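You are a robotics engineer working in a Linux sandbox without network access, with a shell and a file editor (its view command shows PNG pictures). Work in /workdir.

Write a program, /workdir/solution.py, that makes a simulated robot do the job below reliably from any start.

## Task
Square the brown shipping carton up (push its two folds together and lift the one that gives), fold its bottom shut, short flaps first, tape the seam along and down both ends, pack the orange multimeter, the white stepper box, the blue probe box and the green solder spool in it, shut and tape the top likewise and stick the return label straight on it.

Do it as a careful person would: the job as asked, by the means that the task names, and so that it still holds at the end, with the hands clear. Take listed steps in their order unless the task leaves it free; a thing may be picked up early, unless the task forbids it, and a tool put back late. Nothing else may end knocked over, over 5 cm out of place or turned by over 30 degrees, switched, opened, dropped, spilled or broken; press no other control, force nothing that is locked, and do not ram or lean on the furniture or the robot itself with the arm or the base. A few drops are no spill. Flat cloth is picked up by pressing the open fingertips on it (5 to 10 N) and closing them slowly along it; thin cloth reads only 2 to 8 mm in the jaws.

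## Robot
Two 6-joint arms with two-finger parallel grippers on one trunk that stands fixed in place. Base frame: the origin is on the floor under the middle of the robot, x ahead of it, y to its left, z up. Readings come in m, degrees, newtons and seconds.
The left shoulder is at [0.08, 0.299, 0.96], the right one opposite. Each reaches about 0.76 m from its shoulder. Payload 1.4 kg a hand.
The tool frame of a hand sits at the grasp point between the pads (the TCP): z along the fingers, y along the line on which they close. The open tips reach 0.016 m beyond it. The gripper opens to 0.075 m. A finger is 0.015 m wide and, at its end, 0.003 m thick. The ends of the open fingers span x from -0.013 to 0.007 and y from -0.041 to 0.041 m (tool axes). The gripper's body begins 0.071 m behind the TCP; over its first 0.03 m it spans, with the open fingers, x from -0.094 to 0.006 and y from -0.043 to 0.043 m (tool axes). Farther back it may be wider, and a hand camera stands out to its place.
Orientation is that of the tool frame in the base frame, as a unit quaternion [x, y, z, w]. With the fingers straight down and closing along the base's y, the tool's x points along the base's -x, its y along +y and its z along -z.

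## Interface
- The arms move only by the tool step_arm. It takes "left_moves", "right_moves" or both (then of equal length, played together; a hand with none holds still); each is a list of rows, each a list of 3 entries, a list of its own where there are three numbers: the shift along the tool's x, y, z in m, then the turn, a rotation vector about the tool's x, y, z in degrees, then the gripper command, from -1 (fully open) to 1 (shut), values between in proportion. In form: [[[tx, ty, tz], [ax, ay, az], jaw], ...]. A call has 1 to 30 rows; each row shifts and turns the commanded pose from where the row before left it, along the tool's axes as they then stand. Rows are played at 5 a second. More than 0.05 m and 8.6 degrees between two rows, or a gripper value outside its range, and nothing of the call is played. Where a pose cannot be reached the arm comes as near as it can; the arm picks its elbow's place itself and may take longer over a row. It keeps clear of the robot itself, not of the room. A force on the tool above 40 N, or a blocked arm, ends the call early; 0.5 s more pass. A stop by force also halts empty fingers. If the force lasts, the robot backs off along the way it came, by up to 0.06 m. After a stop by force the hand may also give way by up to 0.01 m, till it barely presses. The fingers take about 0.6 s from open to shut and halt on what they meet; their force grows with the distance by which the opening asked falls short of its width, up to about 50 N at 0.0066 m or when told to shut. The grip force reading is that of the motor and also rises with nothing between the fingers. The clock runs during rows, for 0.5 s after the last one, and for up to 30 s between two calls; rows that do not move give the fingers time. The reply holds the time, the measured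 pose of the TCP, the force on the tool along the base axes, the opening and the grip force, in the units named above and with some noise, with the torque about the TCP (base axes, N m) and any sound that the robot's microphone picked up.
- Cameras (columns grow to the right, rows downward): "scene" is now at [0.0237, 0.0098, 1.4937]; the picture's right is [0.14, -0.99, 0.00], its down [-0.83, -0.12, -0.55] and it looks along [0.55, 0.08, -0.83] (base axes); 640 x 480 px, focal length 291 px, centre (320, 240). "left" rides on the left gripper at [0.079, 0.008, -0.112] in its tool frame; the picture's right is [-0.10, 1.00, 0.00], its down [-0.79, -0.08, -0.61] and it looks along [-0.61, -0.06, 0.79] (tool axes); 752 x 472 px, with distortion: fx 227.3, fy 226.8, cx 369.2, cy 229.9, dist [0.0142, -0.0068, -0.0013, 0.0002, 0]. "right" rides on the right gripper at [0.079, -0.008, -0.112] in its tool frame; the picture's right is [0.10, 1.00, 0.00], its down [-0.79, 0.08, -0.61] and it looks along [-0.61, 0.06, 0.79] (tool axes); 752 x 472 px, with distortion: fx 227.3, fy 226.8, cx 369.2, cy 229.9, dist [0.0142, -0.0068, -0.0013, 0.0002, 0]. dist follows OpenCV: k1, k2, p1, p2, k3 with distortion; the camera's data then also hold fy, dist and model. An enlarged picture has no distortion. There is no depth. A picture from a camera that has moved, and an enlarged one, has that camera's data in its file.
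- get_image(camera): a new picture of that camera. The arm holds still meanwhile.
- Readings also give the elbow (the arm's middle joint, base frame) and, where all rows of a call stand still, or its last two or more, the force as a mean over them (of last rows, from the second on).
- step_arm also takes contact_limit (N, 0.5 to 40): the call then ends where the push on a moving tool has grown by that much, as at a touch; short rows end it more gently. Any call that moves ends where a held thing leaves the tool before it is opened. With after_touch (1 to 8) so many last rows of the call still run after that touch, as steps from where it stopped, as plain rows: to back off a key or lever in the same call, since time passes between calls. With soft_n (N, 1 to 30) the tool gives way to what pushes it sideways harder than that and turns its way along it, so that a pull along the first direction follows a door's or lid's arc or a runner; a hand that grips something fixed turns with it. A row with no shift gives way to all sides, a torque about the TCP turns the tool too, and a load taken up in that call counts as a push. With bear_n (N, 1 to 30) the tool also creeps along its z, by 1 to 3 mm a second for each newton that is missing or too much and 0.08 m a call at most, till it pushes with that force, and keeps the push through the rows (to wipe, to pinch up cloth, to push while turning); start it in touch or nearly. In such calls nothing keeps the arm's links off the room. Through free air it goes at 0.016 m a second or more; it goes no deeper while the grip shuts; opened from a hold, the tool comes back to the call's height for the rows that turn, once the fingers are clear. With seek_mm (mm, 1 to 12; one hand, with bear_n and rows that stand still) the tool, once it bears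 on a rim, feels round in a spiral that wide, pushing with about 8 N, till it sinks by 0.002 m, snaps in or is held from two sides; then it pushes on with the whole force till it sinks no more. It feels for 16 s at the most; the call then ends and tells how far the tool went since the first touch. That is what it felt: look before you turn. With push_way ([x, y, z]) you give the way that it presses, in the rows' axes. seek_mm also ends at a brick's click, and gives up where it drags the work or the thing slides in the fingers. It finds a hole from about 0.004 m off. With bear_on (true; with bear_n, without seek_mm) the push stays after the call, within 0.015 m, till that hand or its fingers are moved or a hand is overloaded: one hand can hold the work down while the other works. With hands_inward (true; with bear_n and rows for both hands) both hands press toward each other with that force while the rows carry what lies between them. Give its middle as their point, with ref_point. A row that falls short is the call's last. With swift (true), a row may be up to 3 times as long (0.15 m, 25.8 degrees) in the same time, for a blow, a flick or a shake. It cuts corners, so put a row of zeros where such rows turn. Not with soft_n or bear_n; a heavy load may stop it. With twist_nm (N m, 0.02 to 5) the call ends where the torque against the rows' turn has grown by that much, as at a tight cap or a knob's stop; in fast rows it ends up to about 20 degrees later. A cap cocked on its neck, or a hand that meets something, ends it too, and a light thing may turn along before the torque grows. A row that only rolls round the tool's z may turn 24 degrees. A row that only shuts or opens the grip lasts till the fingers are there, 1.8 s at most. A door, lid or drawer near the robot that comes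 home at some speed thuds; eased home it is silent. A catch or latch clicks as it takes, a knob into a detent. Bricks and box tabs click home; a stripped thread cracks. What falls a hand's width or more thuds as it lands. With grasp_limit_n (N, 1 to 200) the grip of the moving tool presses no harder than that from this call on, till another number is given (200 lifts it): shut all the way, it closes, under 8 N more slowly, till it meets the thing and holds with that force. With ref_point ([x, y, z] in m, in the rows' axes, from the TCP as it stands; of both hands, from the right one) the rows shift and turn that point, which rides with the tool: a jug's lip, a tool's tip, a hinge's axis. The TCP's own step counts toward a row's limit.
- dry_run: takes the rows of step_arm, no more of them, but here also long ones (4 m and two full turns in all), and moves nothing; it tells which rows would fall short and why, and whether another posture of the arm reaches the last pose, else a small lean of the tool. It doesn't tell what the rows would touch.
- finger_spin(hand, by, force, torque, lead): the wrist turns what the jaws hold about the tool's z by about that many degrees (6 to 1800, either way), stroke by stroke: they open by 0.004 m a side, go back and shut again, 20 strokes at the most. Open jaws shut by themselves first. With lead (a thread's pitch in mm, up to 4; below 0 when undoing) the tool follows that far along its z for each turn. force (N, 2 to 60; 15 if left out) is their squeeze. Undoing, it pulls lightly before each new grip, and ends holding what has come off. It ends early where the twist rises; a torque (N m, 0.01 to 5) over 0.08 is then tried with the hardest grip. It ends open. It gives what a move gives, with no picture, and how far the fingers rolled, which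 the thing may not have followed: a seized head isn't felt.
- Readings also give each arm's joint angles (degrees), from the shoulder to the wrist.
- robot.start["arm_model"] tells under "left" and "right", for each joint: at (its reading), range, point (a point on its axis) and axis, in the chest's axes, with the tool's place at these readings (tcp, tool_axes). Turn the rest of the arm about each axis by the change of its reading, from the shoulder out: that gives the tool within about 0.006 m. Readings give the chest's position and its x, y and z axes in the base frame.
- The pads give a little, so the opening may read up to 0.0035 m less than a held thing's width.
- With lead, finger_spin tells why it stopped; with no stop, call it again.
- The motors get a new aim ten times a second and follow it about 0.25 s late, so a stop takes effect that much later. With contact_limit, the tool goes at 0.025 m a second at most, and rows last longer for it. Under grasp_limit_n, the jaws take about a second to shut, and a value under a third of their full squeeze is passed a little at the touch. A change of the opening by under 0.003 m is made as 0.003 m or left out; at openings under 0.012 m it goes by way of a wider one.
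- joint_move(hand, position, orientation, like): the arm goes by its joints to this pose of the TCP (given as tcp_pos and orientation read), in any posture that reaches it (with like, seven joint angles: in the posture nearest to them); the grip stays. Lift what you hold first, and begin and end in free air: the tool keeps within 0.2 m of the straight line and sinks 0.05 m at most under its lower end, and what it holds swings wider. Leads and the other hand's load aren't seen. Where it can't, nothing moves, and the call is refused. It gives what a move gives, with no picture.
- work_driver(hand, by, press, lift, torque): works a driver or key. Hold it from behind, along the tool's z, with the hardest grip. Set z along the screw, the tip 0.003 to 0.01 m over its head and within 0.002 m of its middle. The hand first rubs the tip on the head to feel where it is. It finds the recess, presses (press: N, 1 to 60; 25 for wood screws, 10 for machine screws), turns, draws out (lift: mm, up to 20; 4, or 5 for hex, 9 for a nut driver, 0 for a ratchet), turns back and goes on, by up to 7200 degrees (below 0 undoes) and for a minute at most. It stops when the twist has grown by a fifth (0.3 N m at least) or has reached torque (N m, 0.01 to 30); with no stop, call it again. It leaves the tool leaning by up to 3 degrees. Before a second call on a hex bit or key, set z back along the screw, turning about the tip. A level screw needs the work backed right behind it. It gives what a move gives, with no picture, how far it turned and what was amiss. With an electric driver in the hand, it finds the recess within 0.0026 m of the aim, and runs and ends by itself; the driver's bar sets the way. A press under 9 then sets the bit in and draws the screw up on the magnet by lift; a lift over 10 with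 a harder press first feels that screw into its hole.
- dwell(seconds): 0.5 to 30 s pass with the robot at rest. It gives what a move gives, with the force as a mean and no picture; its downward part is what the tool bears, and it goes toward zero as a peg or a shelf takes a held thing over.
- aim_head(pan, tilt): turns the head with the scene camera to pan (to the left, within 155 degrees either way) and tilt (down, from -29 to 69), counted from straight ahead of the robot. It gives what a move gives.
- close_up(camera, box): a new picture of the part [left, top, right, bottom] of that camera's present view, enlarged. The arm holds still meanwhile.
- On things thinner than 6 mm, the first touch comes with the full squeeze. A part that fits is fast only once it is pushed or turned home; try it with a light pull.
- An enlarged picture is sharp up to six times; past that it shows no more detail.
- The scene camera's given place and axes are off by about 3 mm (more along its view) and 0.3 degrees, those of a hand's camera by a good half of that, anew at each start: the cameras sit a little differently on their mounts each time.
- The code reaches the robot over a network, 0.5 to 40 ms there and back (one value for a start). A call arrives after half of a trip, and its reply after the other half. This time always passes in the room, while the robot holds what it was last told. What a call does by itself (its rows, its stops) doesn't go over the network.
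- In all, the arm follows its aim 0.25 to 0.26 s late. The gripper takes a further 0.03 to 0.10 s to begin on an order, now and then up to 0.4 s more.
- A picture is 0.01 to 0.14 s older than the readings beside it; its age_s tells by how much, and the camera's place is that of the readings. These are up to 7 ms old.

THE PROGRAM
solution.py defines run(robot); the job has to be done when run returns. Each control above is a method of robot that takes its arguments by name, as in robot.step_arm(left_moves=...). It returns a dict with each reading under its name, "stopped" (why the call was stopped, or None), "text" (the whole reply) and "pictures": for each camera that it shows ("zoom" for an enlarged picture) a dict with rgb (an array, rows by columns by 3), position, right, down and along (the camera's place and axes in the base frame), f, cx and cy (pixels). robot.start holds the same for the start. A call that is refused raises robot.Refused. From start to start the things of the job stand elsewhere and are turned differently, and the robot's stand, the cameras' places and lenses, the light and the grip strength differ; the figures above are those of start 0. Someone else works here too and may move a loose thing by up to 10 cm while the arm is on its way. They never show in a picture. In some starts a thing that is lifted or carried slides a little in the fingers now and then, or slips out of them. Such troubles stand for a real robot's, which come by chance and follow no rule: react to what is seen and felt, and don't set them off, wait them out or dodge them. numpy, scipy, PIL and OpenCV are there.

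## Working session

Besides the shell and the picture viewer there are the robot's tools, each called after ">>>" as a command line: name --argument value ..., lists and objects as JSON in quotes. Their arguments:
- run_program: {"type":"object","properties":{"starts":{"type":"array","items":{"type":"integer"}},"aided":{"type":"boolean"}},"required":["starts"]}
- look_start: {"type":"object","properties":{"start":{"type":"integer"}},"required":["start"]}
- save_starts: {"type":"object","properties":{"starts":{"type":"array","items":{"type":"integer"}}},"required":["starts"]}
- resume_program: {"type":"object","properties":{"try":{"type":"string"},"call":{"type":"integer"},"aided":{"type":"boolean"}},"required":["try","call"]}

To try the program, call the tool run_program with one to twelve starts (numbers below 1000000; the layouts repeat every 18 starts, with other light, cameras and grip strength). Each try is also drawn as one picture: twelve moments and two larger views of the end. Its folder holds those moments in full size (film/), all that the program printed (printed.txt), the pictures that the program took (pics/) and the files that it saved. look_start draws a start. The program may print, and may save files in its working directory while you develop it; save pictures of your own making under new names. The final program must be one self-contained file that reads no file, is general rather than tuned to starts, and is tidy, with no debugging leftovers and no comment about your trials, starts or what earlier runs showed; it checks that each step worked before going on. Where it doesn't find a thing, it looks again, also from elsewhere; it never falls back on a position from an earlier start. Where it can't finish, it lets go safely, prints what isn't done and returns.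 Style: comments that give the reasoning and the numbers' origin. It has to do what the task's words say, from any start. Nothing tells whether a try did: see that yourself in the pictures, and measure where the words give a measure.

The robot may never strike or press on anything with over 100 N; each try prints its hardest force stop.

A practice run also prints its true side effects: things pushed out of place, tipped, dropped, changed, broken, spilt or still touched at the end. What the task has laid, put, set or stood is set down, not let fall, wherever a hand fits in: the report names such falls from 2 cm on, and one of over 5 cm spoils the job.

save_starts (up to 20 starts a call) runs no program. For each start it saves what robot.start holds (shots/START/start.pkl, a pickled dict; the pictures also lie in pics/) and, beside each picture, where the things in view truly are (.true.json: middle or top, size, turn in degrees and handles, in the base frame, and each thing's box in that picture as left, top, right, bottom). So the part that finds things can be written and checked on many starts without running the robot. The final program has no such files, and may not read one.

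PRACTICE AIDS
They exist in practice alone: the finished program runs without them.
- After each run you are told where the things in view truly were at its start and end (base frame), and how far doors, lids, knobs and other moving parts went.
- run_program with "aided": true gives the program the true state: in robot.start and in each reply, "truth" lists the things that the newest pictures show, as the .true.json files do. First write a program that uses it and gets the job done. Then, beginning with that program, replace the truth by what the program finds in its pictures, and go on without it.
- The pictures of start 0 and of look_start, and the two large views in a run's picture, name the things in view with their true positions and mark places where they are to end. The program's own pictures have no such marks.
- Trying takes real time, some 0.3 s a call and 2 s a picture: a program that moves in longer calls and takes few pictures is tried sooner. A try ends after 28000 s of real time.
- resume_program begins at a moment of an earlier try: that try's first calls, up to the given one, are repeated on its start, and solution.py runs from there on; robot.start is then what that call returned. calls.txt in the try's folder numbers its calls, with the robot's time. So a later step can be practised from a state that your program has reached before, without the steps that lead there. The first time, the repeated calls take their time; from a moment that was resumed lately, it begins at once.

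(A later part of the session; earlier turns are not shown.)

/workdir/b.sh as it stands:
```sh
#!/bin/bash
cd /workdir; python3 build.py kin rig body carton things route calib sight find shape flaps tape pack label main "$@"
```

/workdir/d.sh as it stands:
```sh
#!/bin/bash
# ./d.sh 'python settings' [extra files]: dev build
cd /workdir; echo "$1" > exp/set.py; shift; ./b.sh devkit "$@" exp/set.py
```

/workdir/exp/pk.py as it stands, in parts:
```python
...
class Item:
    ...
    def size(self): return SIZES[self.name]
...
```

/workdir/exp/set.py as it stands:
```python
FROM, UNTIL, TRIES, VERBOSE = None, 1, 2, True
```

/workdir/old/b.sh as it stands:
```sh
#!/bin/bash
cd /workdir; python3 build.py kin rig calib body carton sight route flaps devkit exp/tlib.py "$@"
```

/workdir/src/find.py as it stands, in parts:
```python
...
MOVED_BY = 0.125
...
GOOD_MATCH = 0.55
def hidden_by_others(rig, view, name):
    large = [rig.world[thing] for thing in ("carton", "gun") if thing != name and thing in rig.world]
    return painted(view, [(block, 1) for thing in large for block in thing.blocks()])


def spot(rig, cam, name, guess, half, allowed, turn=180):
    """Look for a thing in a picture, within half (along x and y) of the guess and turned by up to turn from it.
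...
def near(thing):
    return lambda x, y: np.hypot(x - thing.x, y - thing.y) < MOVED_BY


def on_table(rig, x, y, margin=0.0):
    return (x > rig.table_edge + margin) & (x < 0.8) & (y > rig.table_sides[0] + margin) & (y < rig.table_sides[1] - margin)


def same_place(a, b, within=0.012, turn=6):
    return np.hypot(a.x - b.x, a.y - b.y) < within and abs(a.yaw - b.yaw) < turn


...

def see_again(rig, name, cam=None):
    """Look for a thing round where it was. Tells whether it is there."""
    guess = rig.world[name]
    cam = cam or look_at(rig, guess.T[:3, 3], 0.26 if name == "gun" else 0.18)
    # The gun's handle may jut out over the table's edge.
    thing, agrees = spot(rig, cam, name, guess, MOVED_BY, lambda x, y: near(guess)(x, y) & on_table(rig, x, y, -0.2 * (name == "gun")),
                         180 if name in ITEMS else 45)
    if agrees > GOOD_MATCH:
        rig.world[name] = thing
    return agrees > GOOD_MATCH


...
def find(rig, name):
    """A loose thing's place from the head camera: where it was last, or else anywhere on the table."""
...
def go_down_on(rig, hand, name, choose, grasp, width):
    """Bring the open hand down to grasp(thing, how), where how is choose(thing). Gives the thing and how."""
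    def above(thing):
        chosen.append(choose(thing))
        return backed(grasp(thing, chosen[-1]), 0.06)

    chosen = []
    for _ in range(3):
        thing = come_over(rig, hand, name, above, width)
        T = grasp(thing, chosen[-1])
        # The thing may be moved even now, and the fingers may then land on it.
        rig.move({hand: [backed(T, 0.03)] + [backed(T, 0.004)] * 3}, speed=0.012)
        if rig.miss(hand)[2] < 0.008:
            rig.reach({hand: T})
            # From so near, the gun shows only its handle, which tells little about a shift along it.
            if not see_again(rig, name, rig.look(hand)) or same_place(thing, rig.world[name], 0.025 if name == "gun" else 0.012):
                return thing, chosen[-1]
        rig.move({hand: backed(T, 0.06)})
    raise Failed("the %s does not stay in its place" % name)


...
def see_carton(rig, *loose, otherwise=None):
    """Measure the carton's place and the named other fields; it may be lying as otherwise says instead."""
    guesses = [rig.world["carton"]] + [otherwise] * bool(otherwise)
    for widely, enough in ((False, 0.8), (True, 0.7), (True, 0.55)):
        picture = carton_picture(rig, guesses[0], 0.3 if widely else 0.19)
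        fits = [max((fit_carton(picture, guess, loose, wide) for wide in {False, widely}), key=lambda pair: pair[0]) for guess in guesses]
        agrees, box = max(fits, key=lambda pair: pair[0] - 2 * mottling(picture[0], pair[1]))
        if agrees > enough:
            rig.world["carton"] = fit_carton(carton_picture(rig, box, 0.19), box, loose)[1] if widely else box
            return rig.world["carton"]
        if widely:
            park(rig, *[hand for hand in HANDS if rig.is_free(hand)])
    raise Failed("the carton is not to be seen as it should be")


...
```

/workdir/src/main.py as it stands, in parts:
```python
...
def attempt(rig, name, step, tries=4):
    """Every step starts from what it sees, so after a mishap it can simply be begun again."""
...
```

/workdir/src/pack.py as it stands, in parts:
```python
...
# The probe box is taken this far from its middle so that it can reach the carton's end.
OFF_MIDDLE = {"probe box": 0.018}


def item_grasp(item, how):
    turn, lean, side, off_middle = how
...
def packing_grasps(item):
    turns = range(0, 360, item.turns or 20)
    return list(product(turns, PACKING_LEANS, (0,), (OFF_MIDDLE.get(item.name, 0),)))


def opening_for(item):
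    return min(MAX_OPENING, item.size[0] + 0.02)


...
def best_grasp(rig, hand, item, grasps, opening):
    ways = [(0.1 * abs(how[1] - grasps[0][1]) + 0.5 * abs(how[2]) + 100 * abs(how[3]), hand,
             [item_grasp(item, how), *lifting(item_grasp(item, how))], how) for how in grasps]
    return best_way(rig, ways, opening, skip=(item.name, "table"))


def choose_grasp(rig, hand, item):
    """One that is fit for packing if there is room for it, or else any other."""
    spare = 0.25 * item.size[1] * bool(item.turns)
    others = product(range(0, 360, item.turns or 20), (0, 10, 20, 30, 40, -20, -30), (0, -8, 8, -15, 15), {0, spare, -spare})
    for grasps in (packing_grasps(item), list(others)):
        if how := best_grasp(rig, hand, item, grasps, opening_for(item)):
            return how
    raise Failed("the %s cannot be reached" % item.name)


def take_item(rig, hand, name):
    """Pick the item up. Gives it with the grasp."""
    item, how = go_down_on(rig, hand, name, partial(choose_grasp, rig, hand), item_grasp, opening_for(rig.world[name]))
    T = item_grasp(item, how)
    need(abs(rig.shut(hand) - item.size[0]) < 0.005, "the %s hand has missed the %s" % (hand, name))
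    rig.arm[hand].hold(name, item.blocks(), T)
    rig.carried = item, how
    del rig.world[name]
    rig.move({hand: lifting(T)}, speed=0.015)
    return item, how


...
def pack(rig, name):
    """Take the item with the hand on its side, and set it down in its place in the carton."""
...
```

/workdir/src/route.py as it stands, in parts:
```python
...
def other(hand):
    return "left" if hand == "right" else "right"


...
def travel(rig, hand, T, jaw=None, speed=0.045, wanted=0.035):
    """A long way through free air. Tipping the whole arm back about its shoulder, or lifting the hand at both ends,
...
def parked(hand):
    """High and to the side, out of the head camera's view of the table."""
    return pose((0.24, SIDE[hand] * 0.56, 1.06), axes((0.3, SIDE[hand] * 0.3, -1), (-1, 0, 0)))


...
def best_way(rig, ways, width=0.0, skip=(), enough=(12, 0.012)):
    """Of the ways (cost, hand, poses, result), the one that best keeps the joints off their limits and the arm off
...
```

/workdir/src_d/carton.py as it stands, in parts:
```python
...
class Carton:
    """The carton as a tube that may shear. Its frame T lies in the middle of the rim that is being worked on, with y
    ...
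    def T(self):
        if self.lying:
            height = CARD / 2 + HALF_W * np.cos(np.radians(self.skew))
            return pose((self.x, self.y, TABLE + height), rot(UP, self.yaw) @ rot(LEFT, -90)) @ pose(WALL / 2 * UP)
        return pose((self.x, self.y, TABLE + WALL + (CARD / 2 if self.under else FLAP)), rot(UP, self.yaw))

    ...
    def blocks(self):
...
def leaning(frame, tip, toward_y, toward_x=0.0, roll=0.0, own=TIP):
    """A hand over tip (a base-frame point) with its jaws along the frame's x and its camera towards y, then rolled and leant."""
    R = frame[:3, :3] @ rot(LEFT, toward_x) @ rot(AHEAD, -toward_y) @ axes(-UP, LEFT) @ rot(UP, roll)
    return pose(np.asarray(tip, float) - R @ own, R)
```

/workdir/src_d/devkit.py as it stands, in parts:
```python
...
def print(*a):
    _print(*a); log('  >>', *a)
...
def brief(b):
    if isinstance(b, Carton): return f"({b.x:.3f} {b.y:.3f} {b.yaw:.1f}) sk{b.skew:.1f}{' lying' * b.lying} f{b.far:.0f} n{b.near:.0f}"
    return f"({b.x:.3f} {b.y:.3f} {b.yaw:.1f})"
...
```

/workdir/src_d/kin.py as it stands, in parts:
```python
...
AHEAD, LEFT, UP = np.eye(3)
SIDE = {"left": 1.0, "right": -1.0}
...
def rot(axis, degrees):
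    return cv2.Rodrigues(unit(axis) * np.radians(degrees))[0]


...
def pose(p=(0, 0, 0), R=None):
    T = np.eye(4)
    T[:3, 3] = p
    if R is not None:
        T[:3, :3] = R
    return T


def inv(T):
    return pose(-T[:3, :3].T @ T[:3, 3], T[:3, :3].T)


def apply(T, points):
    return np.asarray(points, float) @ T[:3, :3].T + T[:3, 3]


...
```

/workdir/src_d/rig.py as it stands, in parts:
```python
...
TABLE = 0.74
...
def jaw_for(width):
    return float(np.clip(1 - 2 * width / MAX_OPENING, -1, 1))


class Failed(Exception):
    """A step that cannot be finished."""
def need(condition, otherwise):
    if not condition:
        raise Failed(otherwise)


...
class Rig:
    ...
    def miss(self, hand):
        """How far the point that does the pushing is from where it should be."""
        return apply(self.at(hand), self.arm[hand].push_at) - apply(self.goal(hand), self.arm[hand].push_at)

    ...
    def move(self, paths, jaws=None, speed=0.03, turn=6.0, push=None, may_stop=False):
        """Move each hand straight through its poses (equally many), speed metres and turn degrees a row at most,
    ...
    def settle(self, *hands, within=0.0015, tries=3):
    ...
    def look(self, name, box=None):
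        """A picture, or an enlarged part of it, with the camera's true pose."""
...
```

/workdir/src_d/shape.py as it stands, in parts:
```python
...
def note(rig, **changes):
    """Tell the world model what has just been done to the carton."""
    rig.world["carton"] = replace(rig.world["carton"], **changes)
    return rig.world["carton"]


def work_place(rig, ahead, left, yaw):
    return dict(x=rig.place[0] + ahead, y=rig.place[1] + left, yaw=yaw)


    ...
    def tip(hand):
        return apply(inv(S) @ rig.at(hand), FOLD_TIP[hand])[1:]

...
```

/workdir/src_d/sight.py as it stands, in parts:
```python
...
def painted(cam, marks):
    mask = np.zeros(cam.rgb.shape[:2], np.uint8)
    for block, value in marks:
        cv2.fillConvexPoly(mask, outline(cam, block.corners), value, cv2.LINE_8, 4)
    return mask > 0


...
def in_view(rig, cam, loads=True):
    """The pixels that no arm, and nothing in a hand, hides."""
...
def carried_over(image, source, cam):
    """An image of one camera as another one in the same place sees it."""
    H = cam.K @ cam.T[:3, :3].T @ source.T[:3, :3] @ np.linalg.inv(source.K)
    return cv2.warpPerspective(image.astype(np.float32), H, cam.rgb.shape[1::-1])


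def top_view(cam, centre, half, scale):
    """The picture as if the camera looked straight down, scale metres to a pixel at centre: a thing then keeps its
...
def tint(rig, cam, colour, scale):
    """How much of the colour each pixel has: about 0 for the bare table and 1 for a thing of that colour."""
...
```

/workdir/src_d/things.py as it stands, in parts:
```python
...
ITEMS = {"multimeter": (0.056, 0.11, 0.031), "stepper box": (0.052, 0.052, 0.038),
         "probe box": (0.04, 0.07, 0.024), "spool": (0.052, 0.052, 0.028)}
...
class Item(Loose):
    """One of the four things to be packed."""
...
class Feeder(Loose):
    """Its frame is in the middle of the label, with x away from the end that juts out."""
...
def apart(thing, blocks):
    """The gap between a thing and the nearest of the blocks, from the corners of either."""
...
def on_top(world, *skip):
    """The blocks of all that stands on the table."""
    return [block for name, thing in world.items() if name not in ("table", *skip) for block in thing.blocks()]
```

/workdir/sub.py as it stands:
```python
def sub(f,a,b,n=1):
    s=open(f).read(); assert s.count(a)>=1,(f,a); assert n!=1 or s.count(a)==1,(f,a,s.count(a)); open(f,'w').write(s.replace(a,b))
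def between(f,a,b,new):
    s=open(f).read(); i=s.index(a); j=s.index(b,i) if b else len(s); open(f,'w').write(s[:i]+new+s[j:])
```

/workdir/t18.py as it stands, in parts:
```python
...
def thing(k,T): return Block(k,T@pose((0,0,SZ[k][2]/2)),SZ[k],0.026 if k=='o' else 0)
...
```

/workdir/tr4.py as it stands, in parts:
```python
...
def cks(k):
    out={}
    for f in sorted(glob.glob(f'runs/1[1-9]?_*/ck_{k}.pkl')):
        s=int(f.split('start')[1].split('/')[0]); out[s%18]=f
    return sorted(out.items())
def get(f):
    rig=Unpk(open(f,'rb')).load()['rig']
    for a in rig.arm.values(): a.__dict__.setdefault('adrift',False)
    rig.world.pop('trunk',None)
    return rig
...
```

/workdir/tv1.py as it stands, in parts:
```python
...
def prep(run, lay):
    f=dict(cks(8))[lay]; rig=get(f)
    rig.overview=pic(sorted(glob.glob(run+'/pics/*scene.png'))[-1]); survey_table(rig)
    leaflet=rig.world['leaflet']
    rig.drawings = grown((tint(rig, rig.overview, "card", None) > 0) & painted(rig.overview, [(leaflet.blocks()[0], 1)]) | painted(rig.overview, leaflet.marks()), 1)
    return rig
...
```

View /workdir/pics/m.png

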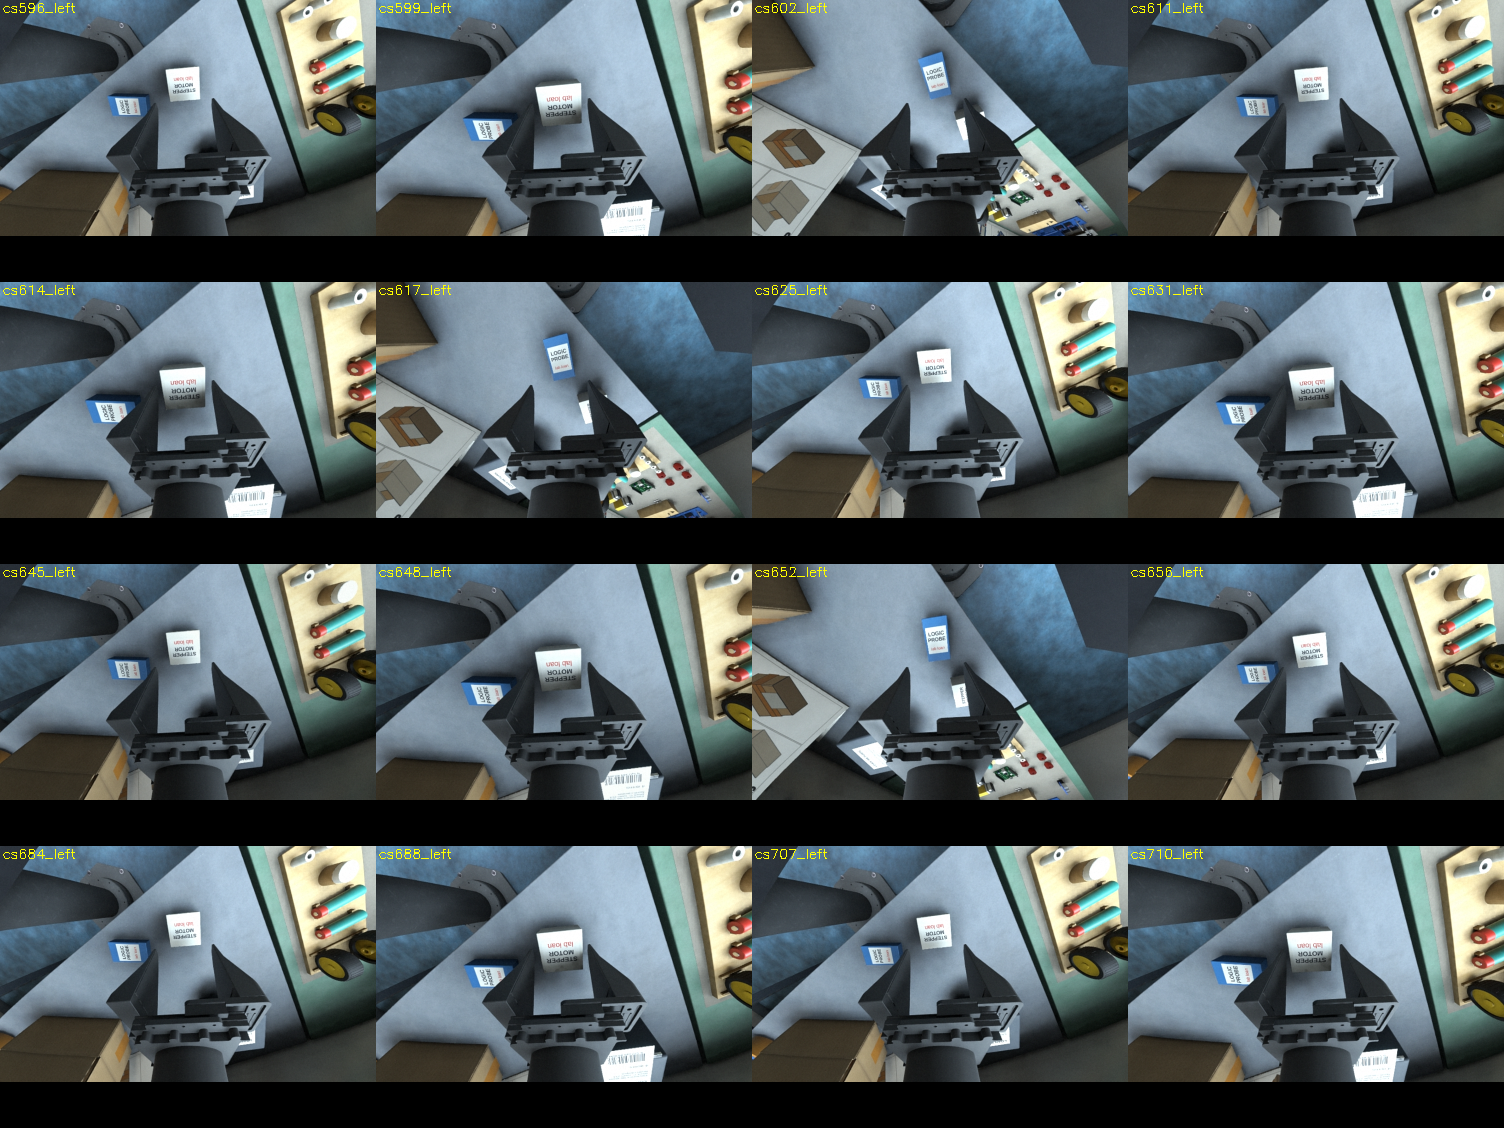

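```bash
cd /workdir && cat src/sight.py; cat tr4.py | head -30; sed -n 160,260p src/rig.py
```

```text
from calib import *

# ---- Fitting outlines to pictures ------------------------------------------------------------------------------------


def grown(mask, pixels):
    return cv2.dilate(mask.astype(np.uint8), cv2.getStructuringElement(cv2.MORPH_ELLIPSE, (2 * pixels + 1,) * 2)) > 0


def closed(image, pixels):
    return cv2.morphologyEx(image.astype(np.float32), cv2.MORPH_CLOSE, np.ones((2 * pixels + 1,) * 2, np.uint8))


def outline(cam, points):
    return cv2.convexHull(np.round(16 * np.clip(cam.project(points), -5000, 5000)).astype(np.int32))


def painted(cam, marks):
    mask = np.zeros(cam.rgb.shape[:2], np.uint8)
    for block, value in marks:
        cv2.fillConvexPoly(mask, outline(cam, block.corners), value, cv2.LINE_8, 4)
    return mask > 0


def drawn(cam, thing):
    """Where the thing shows its colour; the slots between the carton's flaps are filled in."""
    mask = painted(cam, thing.marks())
    return closed(mask, 7) > 0 if thing.colour == "card" else mask


def in_view(rig, cam, loads=True):
    """The pixels that no arm, and nothing in a hand, hides."""
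    mask = np.ones(cam.rgb.shape[:2], np.uint8)
    for hand in HANDS:
        T, width, load = rig.at(hand), rig.width(hand), rig.arm[hand].load
        balls = arm_balls(hand, T, hand_balls(hand, width))
        depth = apply(inv(cam.T), balls[:, :3])[:, 2]
        shown = (depth > 0.1) & (np.linalg.norm(cam.T[:3, 3] - T[:3, 3]) > 0.15)
        for centre, radius in zip(cam.project(balls[shown, :3]), (cam.K[0, 0] * (balls[:, 3] + 0.012) / depth)[shown]):
            cv2.circle(mask, tuple(np.round(centre).astype(int).tolist()), int(radius), 0, -1)
        fingers = [[(x + grow, side * (width / 2 + out), z + abs(grow))
                    for x, z, thick in FINGER for out in (-0.002, thick + 0.003) for grow in (-0.002, 0.002)] for side in (1, -1)]
        plate = list(product((-0.096, 0.008), (-0.046, 0.046), (-0.066, -0.09)))
        for part in fingers + [plate] + [load[:, :3]] * bool(loads and len(load)):
            if apply(inv(cam.T) @ T, part)[:, 2].min() > 0.01:
                cv2.fillConvexPoly(mask, outline(cam, apply(T, part)), 0, cv2.LINE_8, 4)
    return mask > 0


def look_at(rig, point, half):
    """An enlarged head-camera picture that reaches about half metres above and below the point."""
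    cam = rig.overview
    height, width = cam.rgb.shape[:2]
    reach = min(height / 2, cam.K[0, 0] * half / apply(inv(cam.T), point)[2]) * vec(width / height, 1)
    centre = np.clip(cam.project(point), reach, vec(width, height) - reach)
    return rig.look("scene", np.r_[centre - reach, centre + reach])


def carried_over(image, source, cam):
    """An image of one camera as another one in the same place sees it."""
    H = cam.K @ cam.T[:3, :3].T @ source.T[:3, :3] @ np.linalg.inv(source.K)
    return cv2.warpPerspective(image.astype(np.float32), H, cam.rgb.shape[1::-1])


def top_view(cam, centre, half, scale):
    """The picture as if the camera looked straight down, scale metres to a pixel at centre: a thing then keeps its
    size and shape wherever it lies. half is the reach along x and y."""
    view = copy(cam)
    view.level = centre[2]
    view.T = pose(cam.T[:3, 3], np.column_stack([-LEFT, -AHEAD, -UP]))
    view.K = np.diag([(cam.T[2, 3] - centre[2]) / scale] * 2 + [1.0])
    size = np.round(2 * np.broadcast_to(half, 2)[::-1] / scale).astype(int)
    view.K[:2, 2] = size / 2 - view.project(centre)
    view.rgb = np.empty((size[1], size[0], 3))
    view.rgb = carried_over(cam.rgb, cam, view)
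    return view


def tint(rig, cam, colour, scale):
    """How much of the colour each pixel has: about 0 for the bare table and 1 for a thing of that colour."""
    def light(values):
        # The cameras squeeze their highlights, which pales the colours of things that lie in bright light.
        return values if colour in ("card", "foot") else -np.log(1 - values / 262)

    smooth = cv2.GaussianBlur(cam.rgb.astype(np.float32), (0, 0), 1.0)
    red, green, blue = np.moveaxis(light(smooth) / light(rig.grey.astype(np.float32)), -1, 0)
    total = red + green + blue + 0.15
    if colour == "white":
        return np.log2(np.maximum(0.5, closed(np.minimum(np.minimum(red, green), blue), max(2, round(0.003 / scale)))))
    if colour == "foot":
        # The leaflet may stand in shade, but it always is about half again as light as the table just before it.
        rows = round(0.006 / scale)
        return np.clip(2.5 * np.log(np.roll(blue + 0.05, rows, 0) / np.roll(blue + 0.05, -rows, 0)), 0, 1)
    if colour == "card":
        # The card's dark cut edges have no colour of their own.
        card = red - blue > 0.125 * total
        return closed(card | (grown(card, 10) & (total < 0.72 * closed(total, 5))), 7)
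    # Capped so that a thing's lit top counts little more than its shaded sides.
    excess = {"orange": (red - blue) / 0.38, "blue": (blue - red) / 0.18, "green": (green - np.maximum(red, blue)) / 0.15}
    return np.clip(excess[colour] / total, 0, 1)


def search(view, tinted, known, guess, yaws, allowed):
    """The place and turn at which the thing's picture correlates best with the known pixels of a top view.
    allowed(x, y) tells where its frame may be."""
    anchor = np.round(view.project((guess.x, guess.y, view.level))).astype(int)
    pixels = np.dstack(np.meshgrid(*map(np.arange, tinted.shape[::-1])))
    shifts = view.at_height(pixels, view.level) - view.at_height(anchor, view.level)
    possible = allowed(guess.x + shifts[..., 0], guess.y + shifts[..., 1])
    weight = known.astype(np.float32)
    best = (-np.inf, guess)
    for yaw in yaws:
        shape = drawn(view, replace(guess, yaw=yaw))
        # The thing itself and a rim round it, a fifth as wide as it is.
        around = grown(closed(shape, 25) > 0, int(np.clip(0.2 * np.sqrt(shape.sum()), 5, 12)))
        around[anchor[1], anchor[0]] = True
        left, top, width, height = cv2.boundingRect(around.astype(np.uint8))

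        def summed(image, kernel):
            kernel = kernel[top:top + height, left:left + width].astype(np.float32)
            return cv2.filter2D(image, -1, kernel, anchor=(int(anchor[0] - left), int(anchor[1] - top)), borderType=cv2.BORDER_CONSTANT)

        count = summed(weight, around) + 1
        share, mean = summed(weight, shape) / count, summed(weight * tinted, around) / count
        # The small constants keep a faint pattern, or a few pixels of one, from scoring well.
        spread = np.maximum(summed(weight * tinted ** 2, around) / count - mean ** 2, 0) + 0.02
        score = (summed(weight * tinted, shape) / count - share * mean) / np.sqrt(spread * (np.abs(share * (1 - share)) + 0.01))
        score = np.where(possible, score * np.abs(count / around.sum()) ** 0.3, -1)
        at = np.unravel_index(score.argmax(), score.shape)
        if score[at] > best[0]:
            best = (score[at], replace(guess, x=guess.x + shifts[at][0], y=guess.y + shifts[at][1], yaw=float(yaw)))
    return best[1]


def fit(cam, seen, known, guess, steps, blurs):
    """Change the guess's fields (by about their steps at a time) until its picture covers the seen pixels."""
    size = (seen.shape[1] // 2, seen.shape[0] // 2)

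    def soft(mask, blur):
        return cv2.GaussianBlur(cv2.resize((mask * known).astype(np.float32), size, interpolation=cv2.INTER_AREA), (0, 0), blur / 2).ravel()

    def model(x):
        return replace(guess, **{name: getattr(guess, name) + step * value for (name, step), value in zip(steps.items(), x)})

    x = np.zeros(len(steps))
    for blur in blurs:
        target = soft(seen, blur)
        for _ in range(6):
            present = soft(drawn(cam, model(x)), blur)
            slope = np.array([soft(drawn(cam, model(x + e)), blur) - present for e in np.eye(len(x))])
            normal = slope @ slope.T
            change = np.linalg.solve(normal + (0.002 * normal.max() + 1e-6) * np.eye(len(x)), slope @ (target - present))
            x += np.clip(change, -blur, blur)
            if np.abs(change).max() < 0.03 * blur:
                break
    return model(x)


def rims(shape, band):
    """The pixels about band inside an outline, and those as far outside."""
    depth = cv2.distanceTransform(np.uint8(shape), cv2.DIST_L2, 3) - cv2.distanceTransform(np.uint8(~shape), cv2.DIST_L2, 3)
    return [np.abs(depth - side * band) < band / 2 for side in (1, -1)]


def agreement(shape, seen, known, band):
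    """The share of the inner rim that is seen, less that of the outer rim; 0 if most of the outline is hidden."""
    inside, outside = rims(shape, band)
    if min((inside & known).sum() / (inside.sum() + 1), (outside & known).sum() / (outside.sum() + 1)) < 0.25:
        return 0.0
    return float(seen[inside & known].mean() - seen[outside & known].mean())


def refine(cam, tinted, known, guess, steps, reach, band=3):
    """Fit a thing that lies within reach pixels of the guess. Gives it with the agreement of its outline."""
    shape = drawn(cam, guess)
    known = known & grown(shape, reach)
    inside, outside = [tinted[part & known] for part in (shape, ~shape)]
    if min(len(inside), len(outside)) < 100 or np.median(inside) - np.median(outside) < 0.2:
        return guess, 0.0
    fits = []
    # Sides in deep shade may show only a third of the colour.
    for share in (0.5, 0.3):
        seen = tinted > share * np.median(inside) + (1 - share) * np.median(outside)
        thing = fit(cam, seen, known, guess, steps, (0.6 * reach, 0.3 * reach, 2))
        fits.append((thing, agreement(drawn(cam, thing), seen, known, band)))
        if fits[-1][1] > 0.8:
            break
    return max(fits, key=lambda pair: pair[1])
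from tl7 import *
from builtins import print
def cks(k):
    out={}
    for f in sorted(glob.glob(f'runs/1[1-9]?_*/ck_{k}.pkl')):
        s=int(f.split('start')[1].split('/')[0]); out[s%18]=f
    return sorted(out.items())
def get(f):
    rig=Unpk(open(f,'rb')).load()['rig']
    for a in rig.arm.values(): a.__dict__.setdefault('adrift',False)
    rig.world.pop('trunk',None)
    return rig
if __name__=='__main__':
  for lay,f in cks(1):
    rig=get(f); note(rig,skew=FLAT); p=flat_place(rig); box=note(rig,**p)
    try:
        st=fold_styles(rig,box); g=[]
        for h in HANDS:
            w=[w for w in fold_ways(box,h) if w[3]==st[h]][0]; room=Room(rig,h,PRY_OPENING,("carton","table")); g.append(round(1000*min(room.gap(T) for T in w[2])))
        print(lay,brief(box)[:22],st['left'],st['right'],g,end=' | ')
    except Failed as e: print(lay,e)
Rig.admits=lambda *a: True

    def sounds(self):
        """What was heard during the moves since this was last asked."""
        heard, self.heard = self.heard, ""
        return heard

    def is_free(self, hand):
        """It neither pinches nor presses anything."""
        arm = self.arm[hand]
        return not arm.push.any() and (arm.held or arm.jaw < SHUT or self.width(hand) < 0.001)

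    def move(self, paths, jaws=None, speed=0.03, turn=6.0, push=None, may_stop=False):
        """Move each hand straight through its poses (equally many), speed metres and turn degrees a row at most,
        while the force that it exerts changes to push."""
        paths = {h: [p] if np.ndim(p) == 2 else list(p) for h, p in paths.items()}
        for h, jaw in (jaws or {}).items():
            self.arm[h].jaw = jaw
        fine, shares = self.subdivide({h: [self.goal(h)] + paths[h] for h in paths}, speed, turn)
        aims = {}
        for h in paths:
            arm, count = self.arm[h], len(paths[h])
            wanted = np.asarray((push or {}).get(h, arm.push), float)
            pushes = np.linspace(arm.push, wanted, count + 1) if wanted.ndim == 1 else np.vstack([arm.push, wanted])
            pushes = np.column_stack([np.interp(shares, range(count + 1), part) for part in pushes.T])
            aims[h] = [arm.aim] + [arm.command_for(T, force) for T, force in zip(fine[h], pushes)]
        rows = self.subdivide(aims, 0.049, 8.4)[0]
        while any(rows.values()):
            if not self.play(rows):
                need(may_stop, self.reply["stopped"])
                return False
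        return True

    def play(self, rows):
        """Take one call's worth of poses off the lists and send them. Tells whether the call ran to its end."""
        moves, back_in_reach = {h + "_moves": [] for h in rows}, []
        for _ in range(min(30, *map(len, rows.values()))):
            for h, poses in rows.items():
                arm = self.arm[h]
                step, arm.aim = inv(arm.aim) @ poses[0], poses.pop(0)
                moves[h + "_moves"].append([step[:3, 3].tolist(), rotvec(step[:3, :3]).tolist(), arm.jaw])
                # At the very end of its reach the arm may fall short by a little without saying so.
                if solve_joints(h, arm.aim)[1] < 0:
                    arm.adrift = True
                elif arm.adrift and not arm.push.any():
                    back_in_reach.append(h)
            if back_in_reach:
                break
        self.reply = self.robot.step_arm(**moves)
        self.heard += self.reply["text"].partition("heard:")[2].partition("\n")[0]
        stopped, text = self.reply["stopped"], self.reply["text"]
        for h in rows:
            if stopped:
                self.restart(h)
            elif h in back_in_reach or h + " hand out of reach" in text:
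                self.go_to_aim(h)
        return not stopped

    @staticmethod
    def subdivide(paths, speed, turn):
        fine, shares = {h: [] for h in paths}, []
        for k in range(1, len(next(iter(paths.values())))):
            gaps = [inv(path[k - 1]) @ path[k] for path in paths.values()]
            count = max(max(np.linalg.norm(g[:3, 3]) / speed, np.linalg.norm(rotvec(g[:3, :3])) / turn) for g in gaps)
            count = max(1, int(np.ceil(count - 1e-6)))
            for h, path in paths.items():
                fine[h] += [blend(path[k - 1], path[k], (i + 1) / count) for i in range(count)]
            shares += [k - 1 + (i + 1) / count for i in range(count)]
        return fine, shares

    def restart(self, hand):
        """After a stop the robot goes on from where the tool stands."""
        arm = self.arm[hand]
        arm.aim, arm.adrift = self.read(hand), False
        arm.goal, arm.heading, arm.trim, arm.push = self.at(hand), np.zeros(6), np.zeros(6), np.zeros(3)

    def reach(self, paths, jaws=None, within=0.0015, **options):
        """Move as above, ease to a halt, and trim the commands until the tools stand at their goals."""
        paths = {h: [self.goal(h)] + ([p] if np.ndim(p) == 2 else list(p)) for h, p in paths.items()}
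        length = max(max(np.linalg.norm(p[-1][:3, 3] - p[-2][:3, 3]) for p in paths.values()), 1e-6)
        ease = [1 - left / length for left in (0.025, 0.01, 0.003) if left < 0.8 * length] + [1, 1]
        self.move({h: p[1:-1] + [blend(p[-2], p[-1], s) for s in ease] for h, p in paths.items()}, jaws, **options)
        self.settle(*paths, within=within)

    def settle(self, *hands, within=0.0015, tries=3):
        for _ in range(tries):
            off = [h for h in hands if np.linalg.norm(self.at(h)[:3, 3] - self.goal(h)[:3, 3]) > within]
            if not off:
                break
            for h in off:
                arm = self.arm[h]
                miss = arm.joints_for(arm.goal) - arm.joints_for(self.at(h))
                # A joint that has to go on gets its miss added; one that has to turn back first crosses its dead band.
                lag, far = self.lag(h) - SAG - arm.bend, np.abs(miss) > 0.1
                onward = lag * np.sign(miss) > 0.6 * DEAD_BAND
                change = np.where(far, np.where(onward, miss, miss + 0.9 * DEAD_BAND * np.sign(miss) - lag), 0)
                heading = np.where(far, np.sign(miss), arm.heading)
                arm.trim = np.clip(arm.trim + change - (DEAD_BAND + PLAY) * (heading - arm.heading), -3, 3)
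                arm.heading = heading
            self.move({h: [self.goal(h)] * 3 for h in off})

    def swing(self, hand, T):
```

```bash
cd /workdir && cp -r src src_e && ./d.sh 'FROM, UNTIL, TRIES, VERBOSE = None, 18, 4, False' && cat > tw1.py <<'EOF'
from tv1 import *
import sys
G=see_again.__globals__
run='runs/174_start80'; rig=prep(run,80%18)
rig.world.pop('carton'); rig.world.pop('multimeter',None); rig.world.pop('gun')
G['in_view']=lambda rig,cam,loads=True: np.ones(cam.rgb.shape[:2],bool)
def I(n,x,y,a): return Item(x,y,a,n,ITEMS[n])
ims=[]
for n in (596,599,614,631,648,656,665,672,688,695,704,710):
    cam=pic(f'{run}/pics/{n}_left.png')
    g=I('stepper box',0.338,0.399,-28)
    p,pa=spot(rig,cam,'probe box',I('probe box',0.316,0.287,56),0.06,lambda x,y:x>0)
    w,wa=spot(rig,cam,'stepper box',g,MOVED_BY,near(g))
    l,la=spot(rig,cam,'stepper box',g,0.025,lambda x,y:np.hypot(x-g.x,y-g.y)<0.03)
    print(n,'probe',brief(p),round(pa,2),'wide',brief(w),round(wa,2),'local',brief(l),round(la,2))
EOF
time python3 tw1.py 2>&1 | tail -14
```

```text
596 probe (0.313 0.286 -32.7) 0.89 wide (0.334 0.400 -27.3) 0.89 local (0.334 0.400 -25.8) 0.84
599 probe (0.316 0.288 -30.1) 0.65 wide (0.386 0.386 -20.9) 0.49 local (0.328 0.417 14.9) 0.14
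614 probe (0.316 0.288 -29.6) 0.67 wide (0.385 0.388 -19.2) 0.41 local (0.320 0.418 -15.7) 0.22
631 probe (0.315 0.286 -29.2) 0.62 wide (0.385 0.384 -20.8) 0.42 local (0.326 0.414 9.3) 0.18
648 probe (0.315 0.288 -28.4) 0.63 wide (0.384 0.388 -23.3) 0.36 local (0.326 0.416 9.5) 0.18
656 probe (0.315 0.285 -31.1) 0.83 wide (0.337 0.398 -26.4) 0.88 local (0.337 0.398 -27.1) 0.85
665 probe (0.315 0.288 -33.3) 0.99 wide (0.376 0.400 -37.2) 0.25 local (0.364 0.391 -13.0) 0.0
672 probe (0.315 0.288 -29.7) 0.66 wide (0.383 0.387 -26.8) 0.38 local (0.327 0.419 19.8) 0.13
688 probe (0.315 0.288 -28.6) 0.6 wide (0.385 0.385 -21.6) 0.46 local (0.319 0.420 -6.7) 0.19
695 probe (0.314 0.284 -33.0) 0.9 wide (0.336 0.398 -24.2) 0.67 local (0.336 0.398 -26.3) 0.78
704 probe (0.314 0.288 -33.4) 0.99 wide (0.377 0.399 -34.4) 0.27 local (0.364 0.391 -13.0) 0.0
710 probe (0.315 0.287 -30.9) 0.74 wide (0.394 0.357 -26.9) 0.23 local (0.327 0.418 17.3) 0.13
real	0m6.132s
user	0m6.182s
sys	0m0.089s
```

```bash
cd /workdir && cat > tw1.py <<'EOF'
from tv1 import *
import sys
G=see_again.__globals__
run='runs/174_start80'; rig=prep(run,80%18)
rig.world.pop('carton'); rig.world.pop('multimeter',None); rig.world.pop('gun')
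M=np.column_stack([(-0.10,1,0),(-0.79,-0.08,-0.61),(-0.61,-0.06,0.79)]); u,_,v=np.linalg.svd(M); M=pose((0.079,0.008,-0.112),u@v)
def I(n,x,y,a): return Item(x,y,a,n,ITEMS[n])
rig.world['probe box']=I('probe box',0.315,0.287,-31); rig.world['feeder']=Feeder(0.546,0.382,-19)
old=G['hidden_by_others']
def new(rig,view,name):
    return painted(view,[(b,1) for n,t in rig.world.items() if n!=name and n in ('carton','gun','feeder',*ITEMS) for b in t.blocks()])
ims=[]
for n in (596,599,614,631,648,656,672,688,695,710):
    cam=pic(f'{run}/pics/{n}_left.png')
    rig.at=lambda h: cam.T@inv(M) if h=='left' else parked(h)
    rig.width=lambda h: 0.072
    g=I('stepper box',0.335,0.399,-27); o=[]
    for f in (old,new):
        G['hidden_by_others']=f
        w,wa=spot(rig,cam,'stepper box',g,MOVED_BY,near(g)); o+=[brief(w),round(wa,2)]
    print(n,*o)
    if n in (599,648,710):
        view=top_view(cam,(g.x,g.y,TABLE+0.038),0.15,0.001); t=tint(rig,view,'white',0.001); k=carried_over(in_view(rig,cam),cam,view)>0.99
        im=np.dstack([np.clip(128+80*t,0,255)]*3).astype(np.uint8); im[~k,0]=255
        ims.append(np.vstack([view.rgb[...,::-1].astype(np.uint8),im]))
cv2.imwrite('pics/m.png',np.hstack(ims))
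EOF
time python3 tw1.py 2>&1 | tail -14
```

```text
596 (0.334 0.400 -26.2) 0.87 (0.334 0.400 -26.2) 0.87
599 (0.328 0.303 -29.5) 0.72 (0.397 0.384 -76.2) 0.46
614 (0.328 0.303 -29.9) 0.68 (0.394 0.384 -76.9) 0.41
631 (0.327 0.299 -30.4) 0.85 (0.394 0.379 10.7) 0.41
648 (0.328 0.300 -35.3) 0.7 (0.396 0.386 -75.5) 0.48
656 (0.337 0.398 -26.6) 0.92 (0.337 0.398 -26.6) 0.92
672 (0.328 0.302 -28.9) 0.67 (0.396 0.384 12.5) 0.42
688 (0.327 0.302 -29.9) 0.85 (0.395 0.382 -75.7) 0.52
695 (0.336 0.398 -26.8) 0.73 (0.336 0.398 -26.8) 0.73
710 (0.327 0.296 -41.6) 0.49 (0.397 0.387 -79.0) 0.39
real	0m4.045s
user	0m4.079s
sys	0m0.114s
```

View /workdir/pics/m.png

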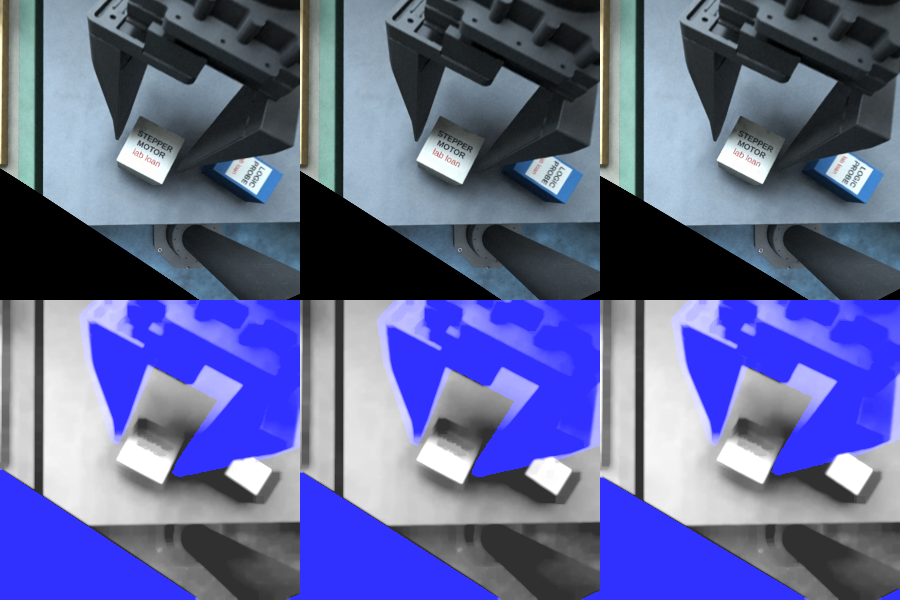

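```bash
cd /workdir && cat > e1.py <<'EOF'
from sub import *
sub('src/find.py','''    large = [rig.world[thing] for thing in ("carton", "gun") if thing != name and thing in rig.world]
    return painted(view, [(block, 1) for thing in large for block in thing.blocks()])''',
'''    """The large things may hide another, and any white label may pass for the stepper box."""
    others = ["carton", "gun"] + ["feeder", *ITEMS] * (name == "stepper box")
    return painted(view, [(block, 1) for thing in others if thing != name and thing in rig.world for block in rig.world[thing].blocks()])''')
sub('src/find.py','''def see_again(rig, name, cam=None):''','''def see_again(rig, name, cam=None, enough=GOOD_MATCH):''')
sub('src/find.py','''    if agrees > GOOD_MATCH:
        rig.world[name] = thing
    return agrees > GOOD_MATCH''','''    if agrees > enough:
        rig.world[name] = thing
    return agrees > enough''')
sub('src/find.py','''            # From so near, the gun shows only its handle, which tells little about a shift along it.
            if not see_again(rig, name, rig.look(hand)) or same_place(thing, rig.world[name], 0.025 if name == "gun" else 0.012):
''','''            # From so near, the hand's shadow spoils a white outline, and the gun's handle tells little about a shift along it.
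            seen = see_again(rig, name, rig.look(hand), 0.7 if thing.colour == "white" else GOOD_MATCH)
            if not seen or same_place(thing, rig.world[name], 0.025 if name == "gun" else 0.012):
''')
between('src/pack.py','def choose_grasp','def take_item','''def any_grasp(rig, hand, item, opening):
    """One that is fit for packing if there is room for it, or else any other."""
    spare = 0.25 * item.size[1] * bool(item.turns)
    others = product(range(0, 360, item.turns or 20), (0, 10, 20, 30, 40, -20, -30), (0, -8, 8, -15, 15), {0, spare, -spare})
    return best_grasp(rig, hand, item, packing_grasps(item), opening) or best_grasp(rig, hand, item, list(others), opening)


def pushing(item, turn, length, lean, side):
    """The fingertips come down behind one of the item's sides and push it low, so that it slides and does not tip."""
    frame, rear = item.T @ pose(R=rot(UP, turn)), -item.size[turn % 180 == 0] / 2 - 0.005
    stations = (-0.012, 0.06), (-0.012, 0.012), (length / 2, 0.012), (length, 0.012), (length - 0.015, 0.06)
    return [leaning(frame, apply(frame, (0, rear + along, z)), lean, side) for along, z in stations]


def way_to_push(rig, hand, item):
    """The shortest push through free room that ends where jaws wider than need be can take the item."""
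    others, ways = on_top(rig.world, item.name), []
    least = min(apart(item, others), 0.005) - 0.003
    for turn in range(0, 360, 90):
        for length in np.arange(0.02, 0.15, 0.02):
            x, y, _ = apply(item.T, rot(UP, turn) @ (length * LEFT))
            moved = replace(item, x=x, y=y)
            if apart(moved, others) < least or not on_table(rig, x, y, 0.03):
                break
            if any_grasp(rig, hand, moved, opening_for(item) + 0.012):
                for lean, side in product((-5, -20, -35), (0, -15, 15, -30, 30, -45, 45)):
                    path = pushing(item, turn, length, lean, side)
                    ways.append((100 * length + 0.2 * abs(side), hand, path, (path, moved)))
                break
    return best_way(rig, ways, PUSH_OPENING, skip=(item.name, "table"))


def choose_grasp(rig, hand, item):
    """An item that lies too close to something for the jaws to get round it is pushed free for the next attempt."""
    if how := any_grasp(rig, hand, item, opening_for(item)):
        return how
    way = way_to_push(rig, hand, item)
    need(way, "the %s cannot be reached" % item.name)
    path, moved = way
    travel(rig, hand, path[0], jaw_for(PUSH_OPENING))
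    rig.settle(hand)
    rig.move({hand: [path[1]] * 3}, speed=0.008)
    need(rig.miss(hand)[2] < 0.008, "the fingers have landed on the %s" % item.name)
    rig.move({hand: path[2:4] + path[3:]}, speed=0.006)
    rig.world[item.name] = moved
    raise Failed("the %s had to be pushed free first" % item.name)


''')
sub('src/pack.py','''OFF_MIDDLE = {"probe box": 0.018}
''','''OFF_MIDDLE = {"probe box": 0.018}
# Two fingertips this far apart push the narrowest item without turning it.
PUSH_OPENING = 0.02
''')
sub('src/main.py','tries=4','tries=5')
EOF
python3 e1.py && grep -n "choose_grasp\|def any_grasp\|def take_item" src/*.py && ./d.sh 'FROM, UNTIL, TRIES, VERBOSE = None, 10, 5, False' && cat > tw2.py <<'EOF'
from tv1 import *
import sys,time
rng=np.random.default_rng(int(sys.argv[1]))
def I(n,x,y,a): return Item(x,y,a,n,ITEMS[n])
C=dict(cks(9))
if sys.argv[1]=='0':
    rig=get(C.get(5) or dict(cks(8))[5]); rig.world['carton']=Carton(0.451,-0.01,-37,under=90)
    for n,p in (('stepper box',(0.349,0.25,46)),('probe box',(0.374,0.361,140)),('multimeter',(0.507,0.264,-24))): rig.world[n]=I(n,*p)
    rig.world['feeder']=Feeder(0.584,0.27,-6); it=rig.world['multimeter']; t=time.time()
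    w=way_to_push(rig,'left',it); print('77:',any_grasp(rig,'left',it,0.075),w and (brief(w[1]),w[0][1][:3,2:].T),round(time.time()-t,1))
cnt={}; t0=time.time()
while time.time()-t0<35:
    lay=rng.choice(list(C)); rig=get(C[lay]); n=rng.choice(list(ITEMS),p=(.5,.15,.25,.1)); hand='right' if n=='spool' else 'left'
    for m in ITEMS:
        if m==n: break
        rig.world.pop(m,None)
    note(rig,**work_place(rig,-0.005,0.015,-37.0*SIDE[hand])); o=rig.world[n]
    while True:
        it=I(n,o.x+rng.uniform(-.1,.1),o.y+rng.uniform(-.1,.1),rng.uniform(0,180))
        if on_table(rig,it.x,it.y,0.02) and 0<apart(it,on_top(rig.world,n)): break
    rig.world[n]=it
    k='grasp' if any_grasp(rig,hand,it,opening_for(it)) else 'push' if way_to_push(rig,hand,it) else 'none'
    cnt[k]=cnt.get(k,0)+1
    if k=='none': print(lay,n,brief(it),sorted((round(apart(it,t.blocks()),3),m) for m,t in rig.world.items() if m not in (n,'table'))[:3])
print(cnt)
EOF
(python3 tw2.py 0 > /tmp/a0 2>&1 & python3 tw2.py 1 > /tmp/a1 2>&1; wait); cat /tmp/a0 /tmp/a1 | sed 's/np.float64//g'
```

```text
src/pack.py:43:def any_grasp(rig, hand, item, opening):
src/pack.py:75:def choose_grasp(rig, hand, item):
src/pack.py:91:def take_item(rig, hand, name):
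src/pack.py:93:    item, how = go_down_on(rig, hand, name, partial(choose_grasp, rig, hand), item_grasp, opening_for(rig.world[name]))
77: None None 5.4
10 probe box (0.591 0.362 155.4) [((0.0), 'feeder'), (0.06, 'benches'), (0.06, 'carton')]
5 multimeter (0.508 0.195 31.6) [((0.012), 'feeder'), ((0.036), 'leaflet'), ((0.051), 'carton')]
10 multimeter (0.587 0.292 44.7) [((0.017), 'feeder'), ((0.043), 'probe box'), (0.06, 'benches')]
11 probe box (0.521 0.419 123.7) [((0.009), 'feeder'), ((0.059), 'benches'), (0.06, 'carton')]
{'grasp': 161, 'none': 4, 'push': 1}
13 multimeter (0.566 0.405 26.8) [((0.0), 'probe box'), ((0.002), 'feeder'), (0.06, 'benches')]
14 probe box (0.484 0.088 138.3) [((0.0), 'carton'), (0.06, 'benches'), (0.06, 'feeder')]
{'grasp': 132, 'none': 2, 'push': 1}
```

```bash
cd /workdir && grep -n "def drag\|def shove\|def nudge\|def flat_place\|push={" src/shape.py | head -20; sed -n '/^def flat_place/,/^def break_creases/p' src/shape.py | head -70; grep -n "^TIP\|^NO_PUSH" src/*.py
```

```text
70:    rig.move({hand: [shifted(start, 0.003 * UP)] * 2}, push={hand: NO_PUSH})
139:def flat_place(rig):
161:def drag_flat(rig):
179:                 push={hand: [3 * shift / max(0.01, np.linalg.norm(shift)) - 6 * UP] * 5 for hand, shift in shifts.items()})
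198:                 push={"left": S[:3, :3] @ vec(0, -force, -left_down), "right": S[:3, :3] @ vec(0, force, -right_down)},
276:    rig.move({"left": [at_fold(S, "left", style["left"], *p) for p in ((0.12, 0.035), (0.2, 0.14), (0.24, 0.2))]}, push={"left": NO_PUSH})
347:             push={h: [-SIDE[h] * 8 * C[:3, 1] for C in path] for h in HANDS})
369:def nudge(rig, place):
393:    rig.move({hand: [finger(box, length)] * 3}, speed=0.006, push={hand: -box.way(*out) * (2.0 if box.under else 0.5)})
394:    rig.move({hand: [finger(box, length - 0.025), shifted(finger(box, length - 0.035), 0.08 * UP)]}, push={hand: NO_PUSH})
def flat_place(rig):
    """Where the flat carton is best squared: straight, in the middle of the arms' reach, with room beside both folds."""
    box, others = rig.world["carton"], on_top(rig.world, "carton")
    tightest = min(0.006, apart(box, others))
    # The hands keep their poses relative to the carton wherever it lies.
    hands = [[(cost, moved_balls(inv(seat(box)) @ poses[0], hand_balls(hand, PRY_OPENING)))
              for cost, _, poses, _ in fold_ways(rig, box, hand)] for hand in HANDS]
    best = (np.inf, None)
    places = [(150 * abs(x - 0.48) + 40 * abs(y - 0.04) + 0.3 * abs(yaw), dict(x=x, y=y, yaw=yaw))
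              for x, y, yaw in product(np.arange(0.42, 0.5, 0.015), np.arange(-0.07, 0.16, 0.0125), (0, -8, 8, -15, 15))]
    for cost, place in sorted(places, key=lambda pair: pair[0]):
        moved = replace(box, **place)
        cost += 1000 * max(0, 0.02 - apart(moved, others))
        for ways in hands:
            if cost < best[0]:
                cost += min(extra + 1000 * max(0, 0.01 - clearance(moved_balls(seat(moved), balls), others)) for extra, balls in ways)
        if cost < best[0]:
            cost += 3000 * max(0, tightest - min(apart(between(box, place, share), others) for share in (0.15, 0.3, 0.6)))
            best = min(best, (cost, place), key=lambda pair: pair[0])
    return best[1]


def drag_flat(rig):
    """Pull the flat carton into place under the edges of the open pads, which grip it better than the table does.
    It takes a hand near each end to turn it."""
    def both(box, z=0.0):
        frame = pose((box.x, box.y, TABLE + 3 * CARD + z), rot(UP, box.yaw + 90))
        return {hand: leaning(frame, apply(frame, 0.14 * SIDE[hand] * AHEAD), 25, own=vec(0.004, 0, 0.016)) for hand in HANDS}

    for _ in range(3):
        box, place = rig.world["carton"], flat_place(rig)
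        if same_place(box, replace(box, **place), 0.01, 4):
            break
        box = hover(rig, lambda box: {hand: (T, 0.03) for hand, T in both(box, 0.05).items()})
        rig.reach(both(box, 0.012))
        rig.move({hand: [T] * 3 for hand, T in both(box).items()}, speed=0.005, push=dict.fromkeys(HANDS, -6 * UP))
        # Friction takes some 3 N from each hand, by which the soft arm would fall short.
        path = [both(between(box, place, share)) for share in (0, 0.1, 0.4, 0.7, 1, 1)]
        shifts = {hand: path[-1][hand][:3, 3] - path[0][hand][:3, 3] for hand in HANDS}
        rig.move({hand: [poses[hand] for poses in path[1:]] for hand in HANDS}, speed=0.008, turn=3,
                 push={hand: [3 * shift / max(0.01, np.linalg.norm(shift)) - 6 * UP] * 5 for hand, shift in shifts.items()})
        rig.press(dict.fromkeys(HANDS, -2 * UP))
        rig.move({hand: [shifted(T, up * UP) for up in (0.003, 0.003, 0.05)] for hand, T in path[-1].items()},
                 push=dict.fromkeys(HANDS, [NO_PUSH] * 3))
        note(rig, **place)
        park(rig, *HANDS)
        see_carton(rig, "skew", otherwise=box)


def break_creases(rig):
src/rig.py:15:TIP = vec(0, 0, 0.016)
src/rig.py:16:NO_PUSH = np.zeros(3)
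```

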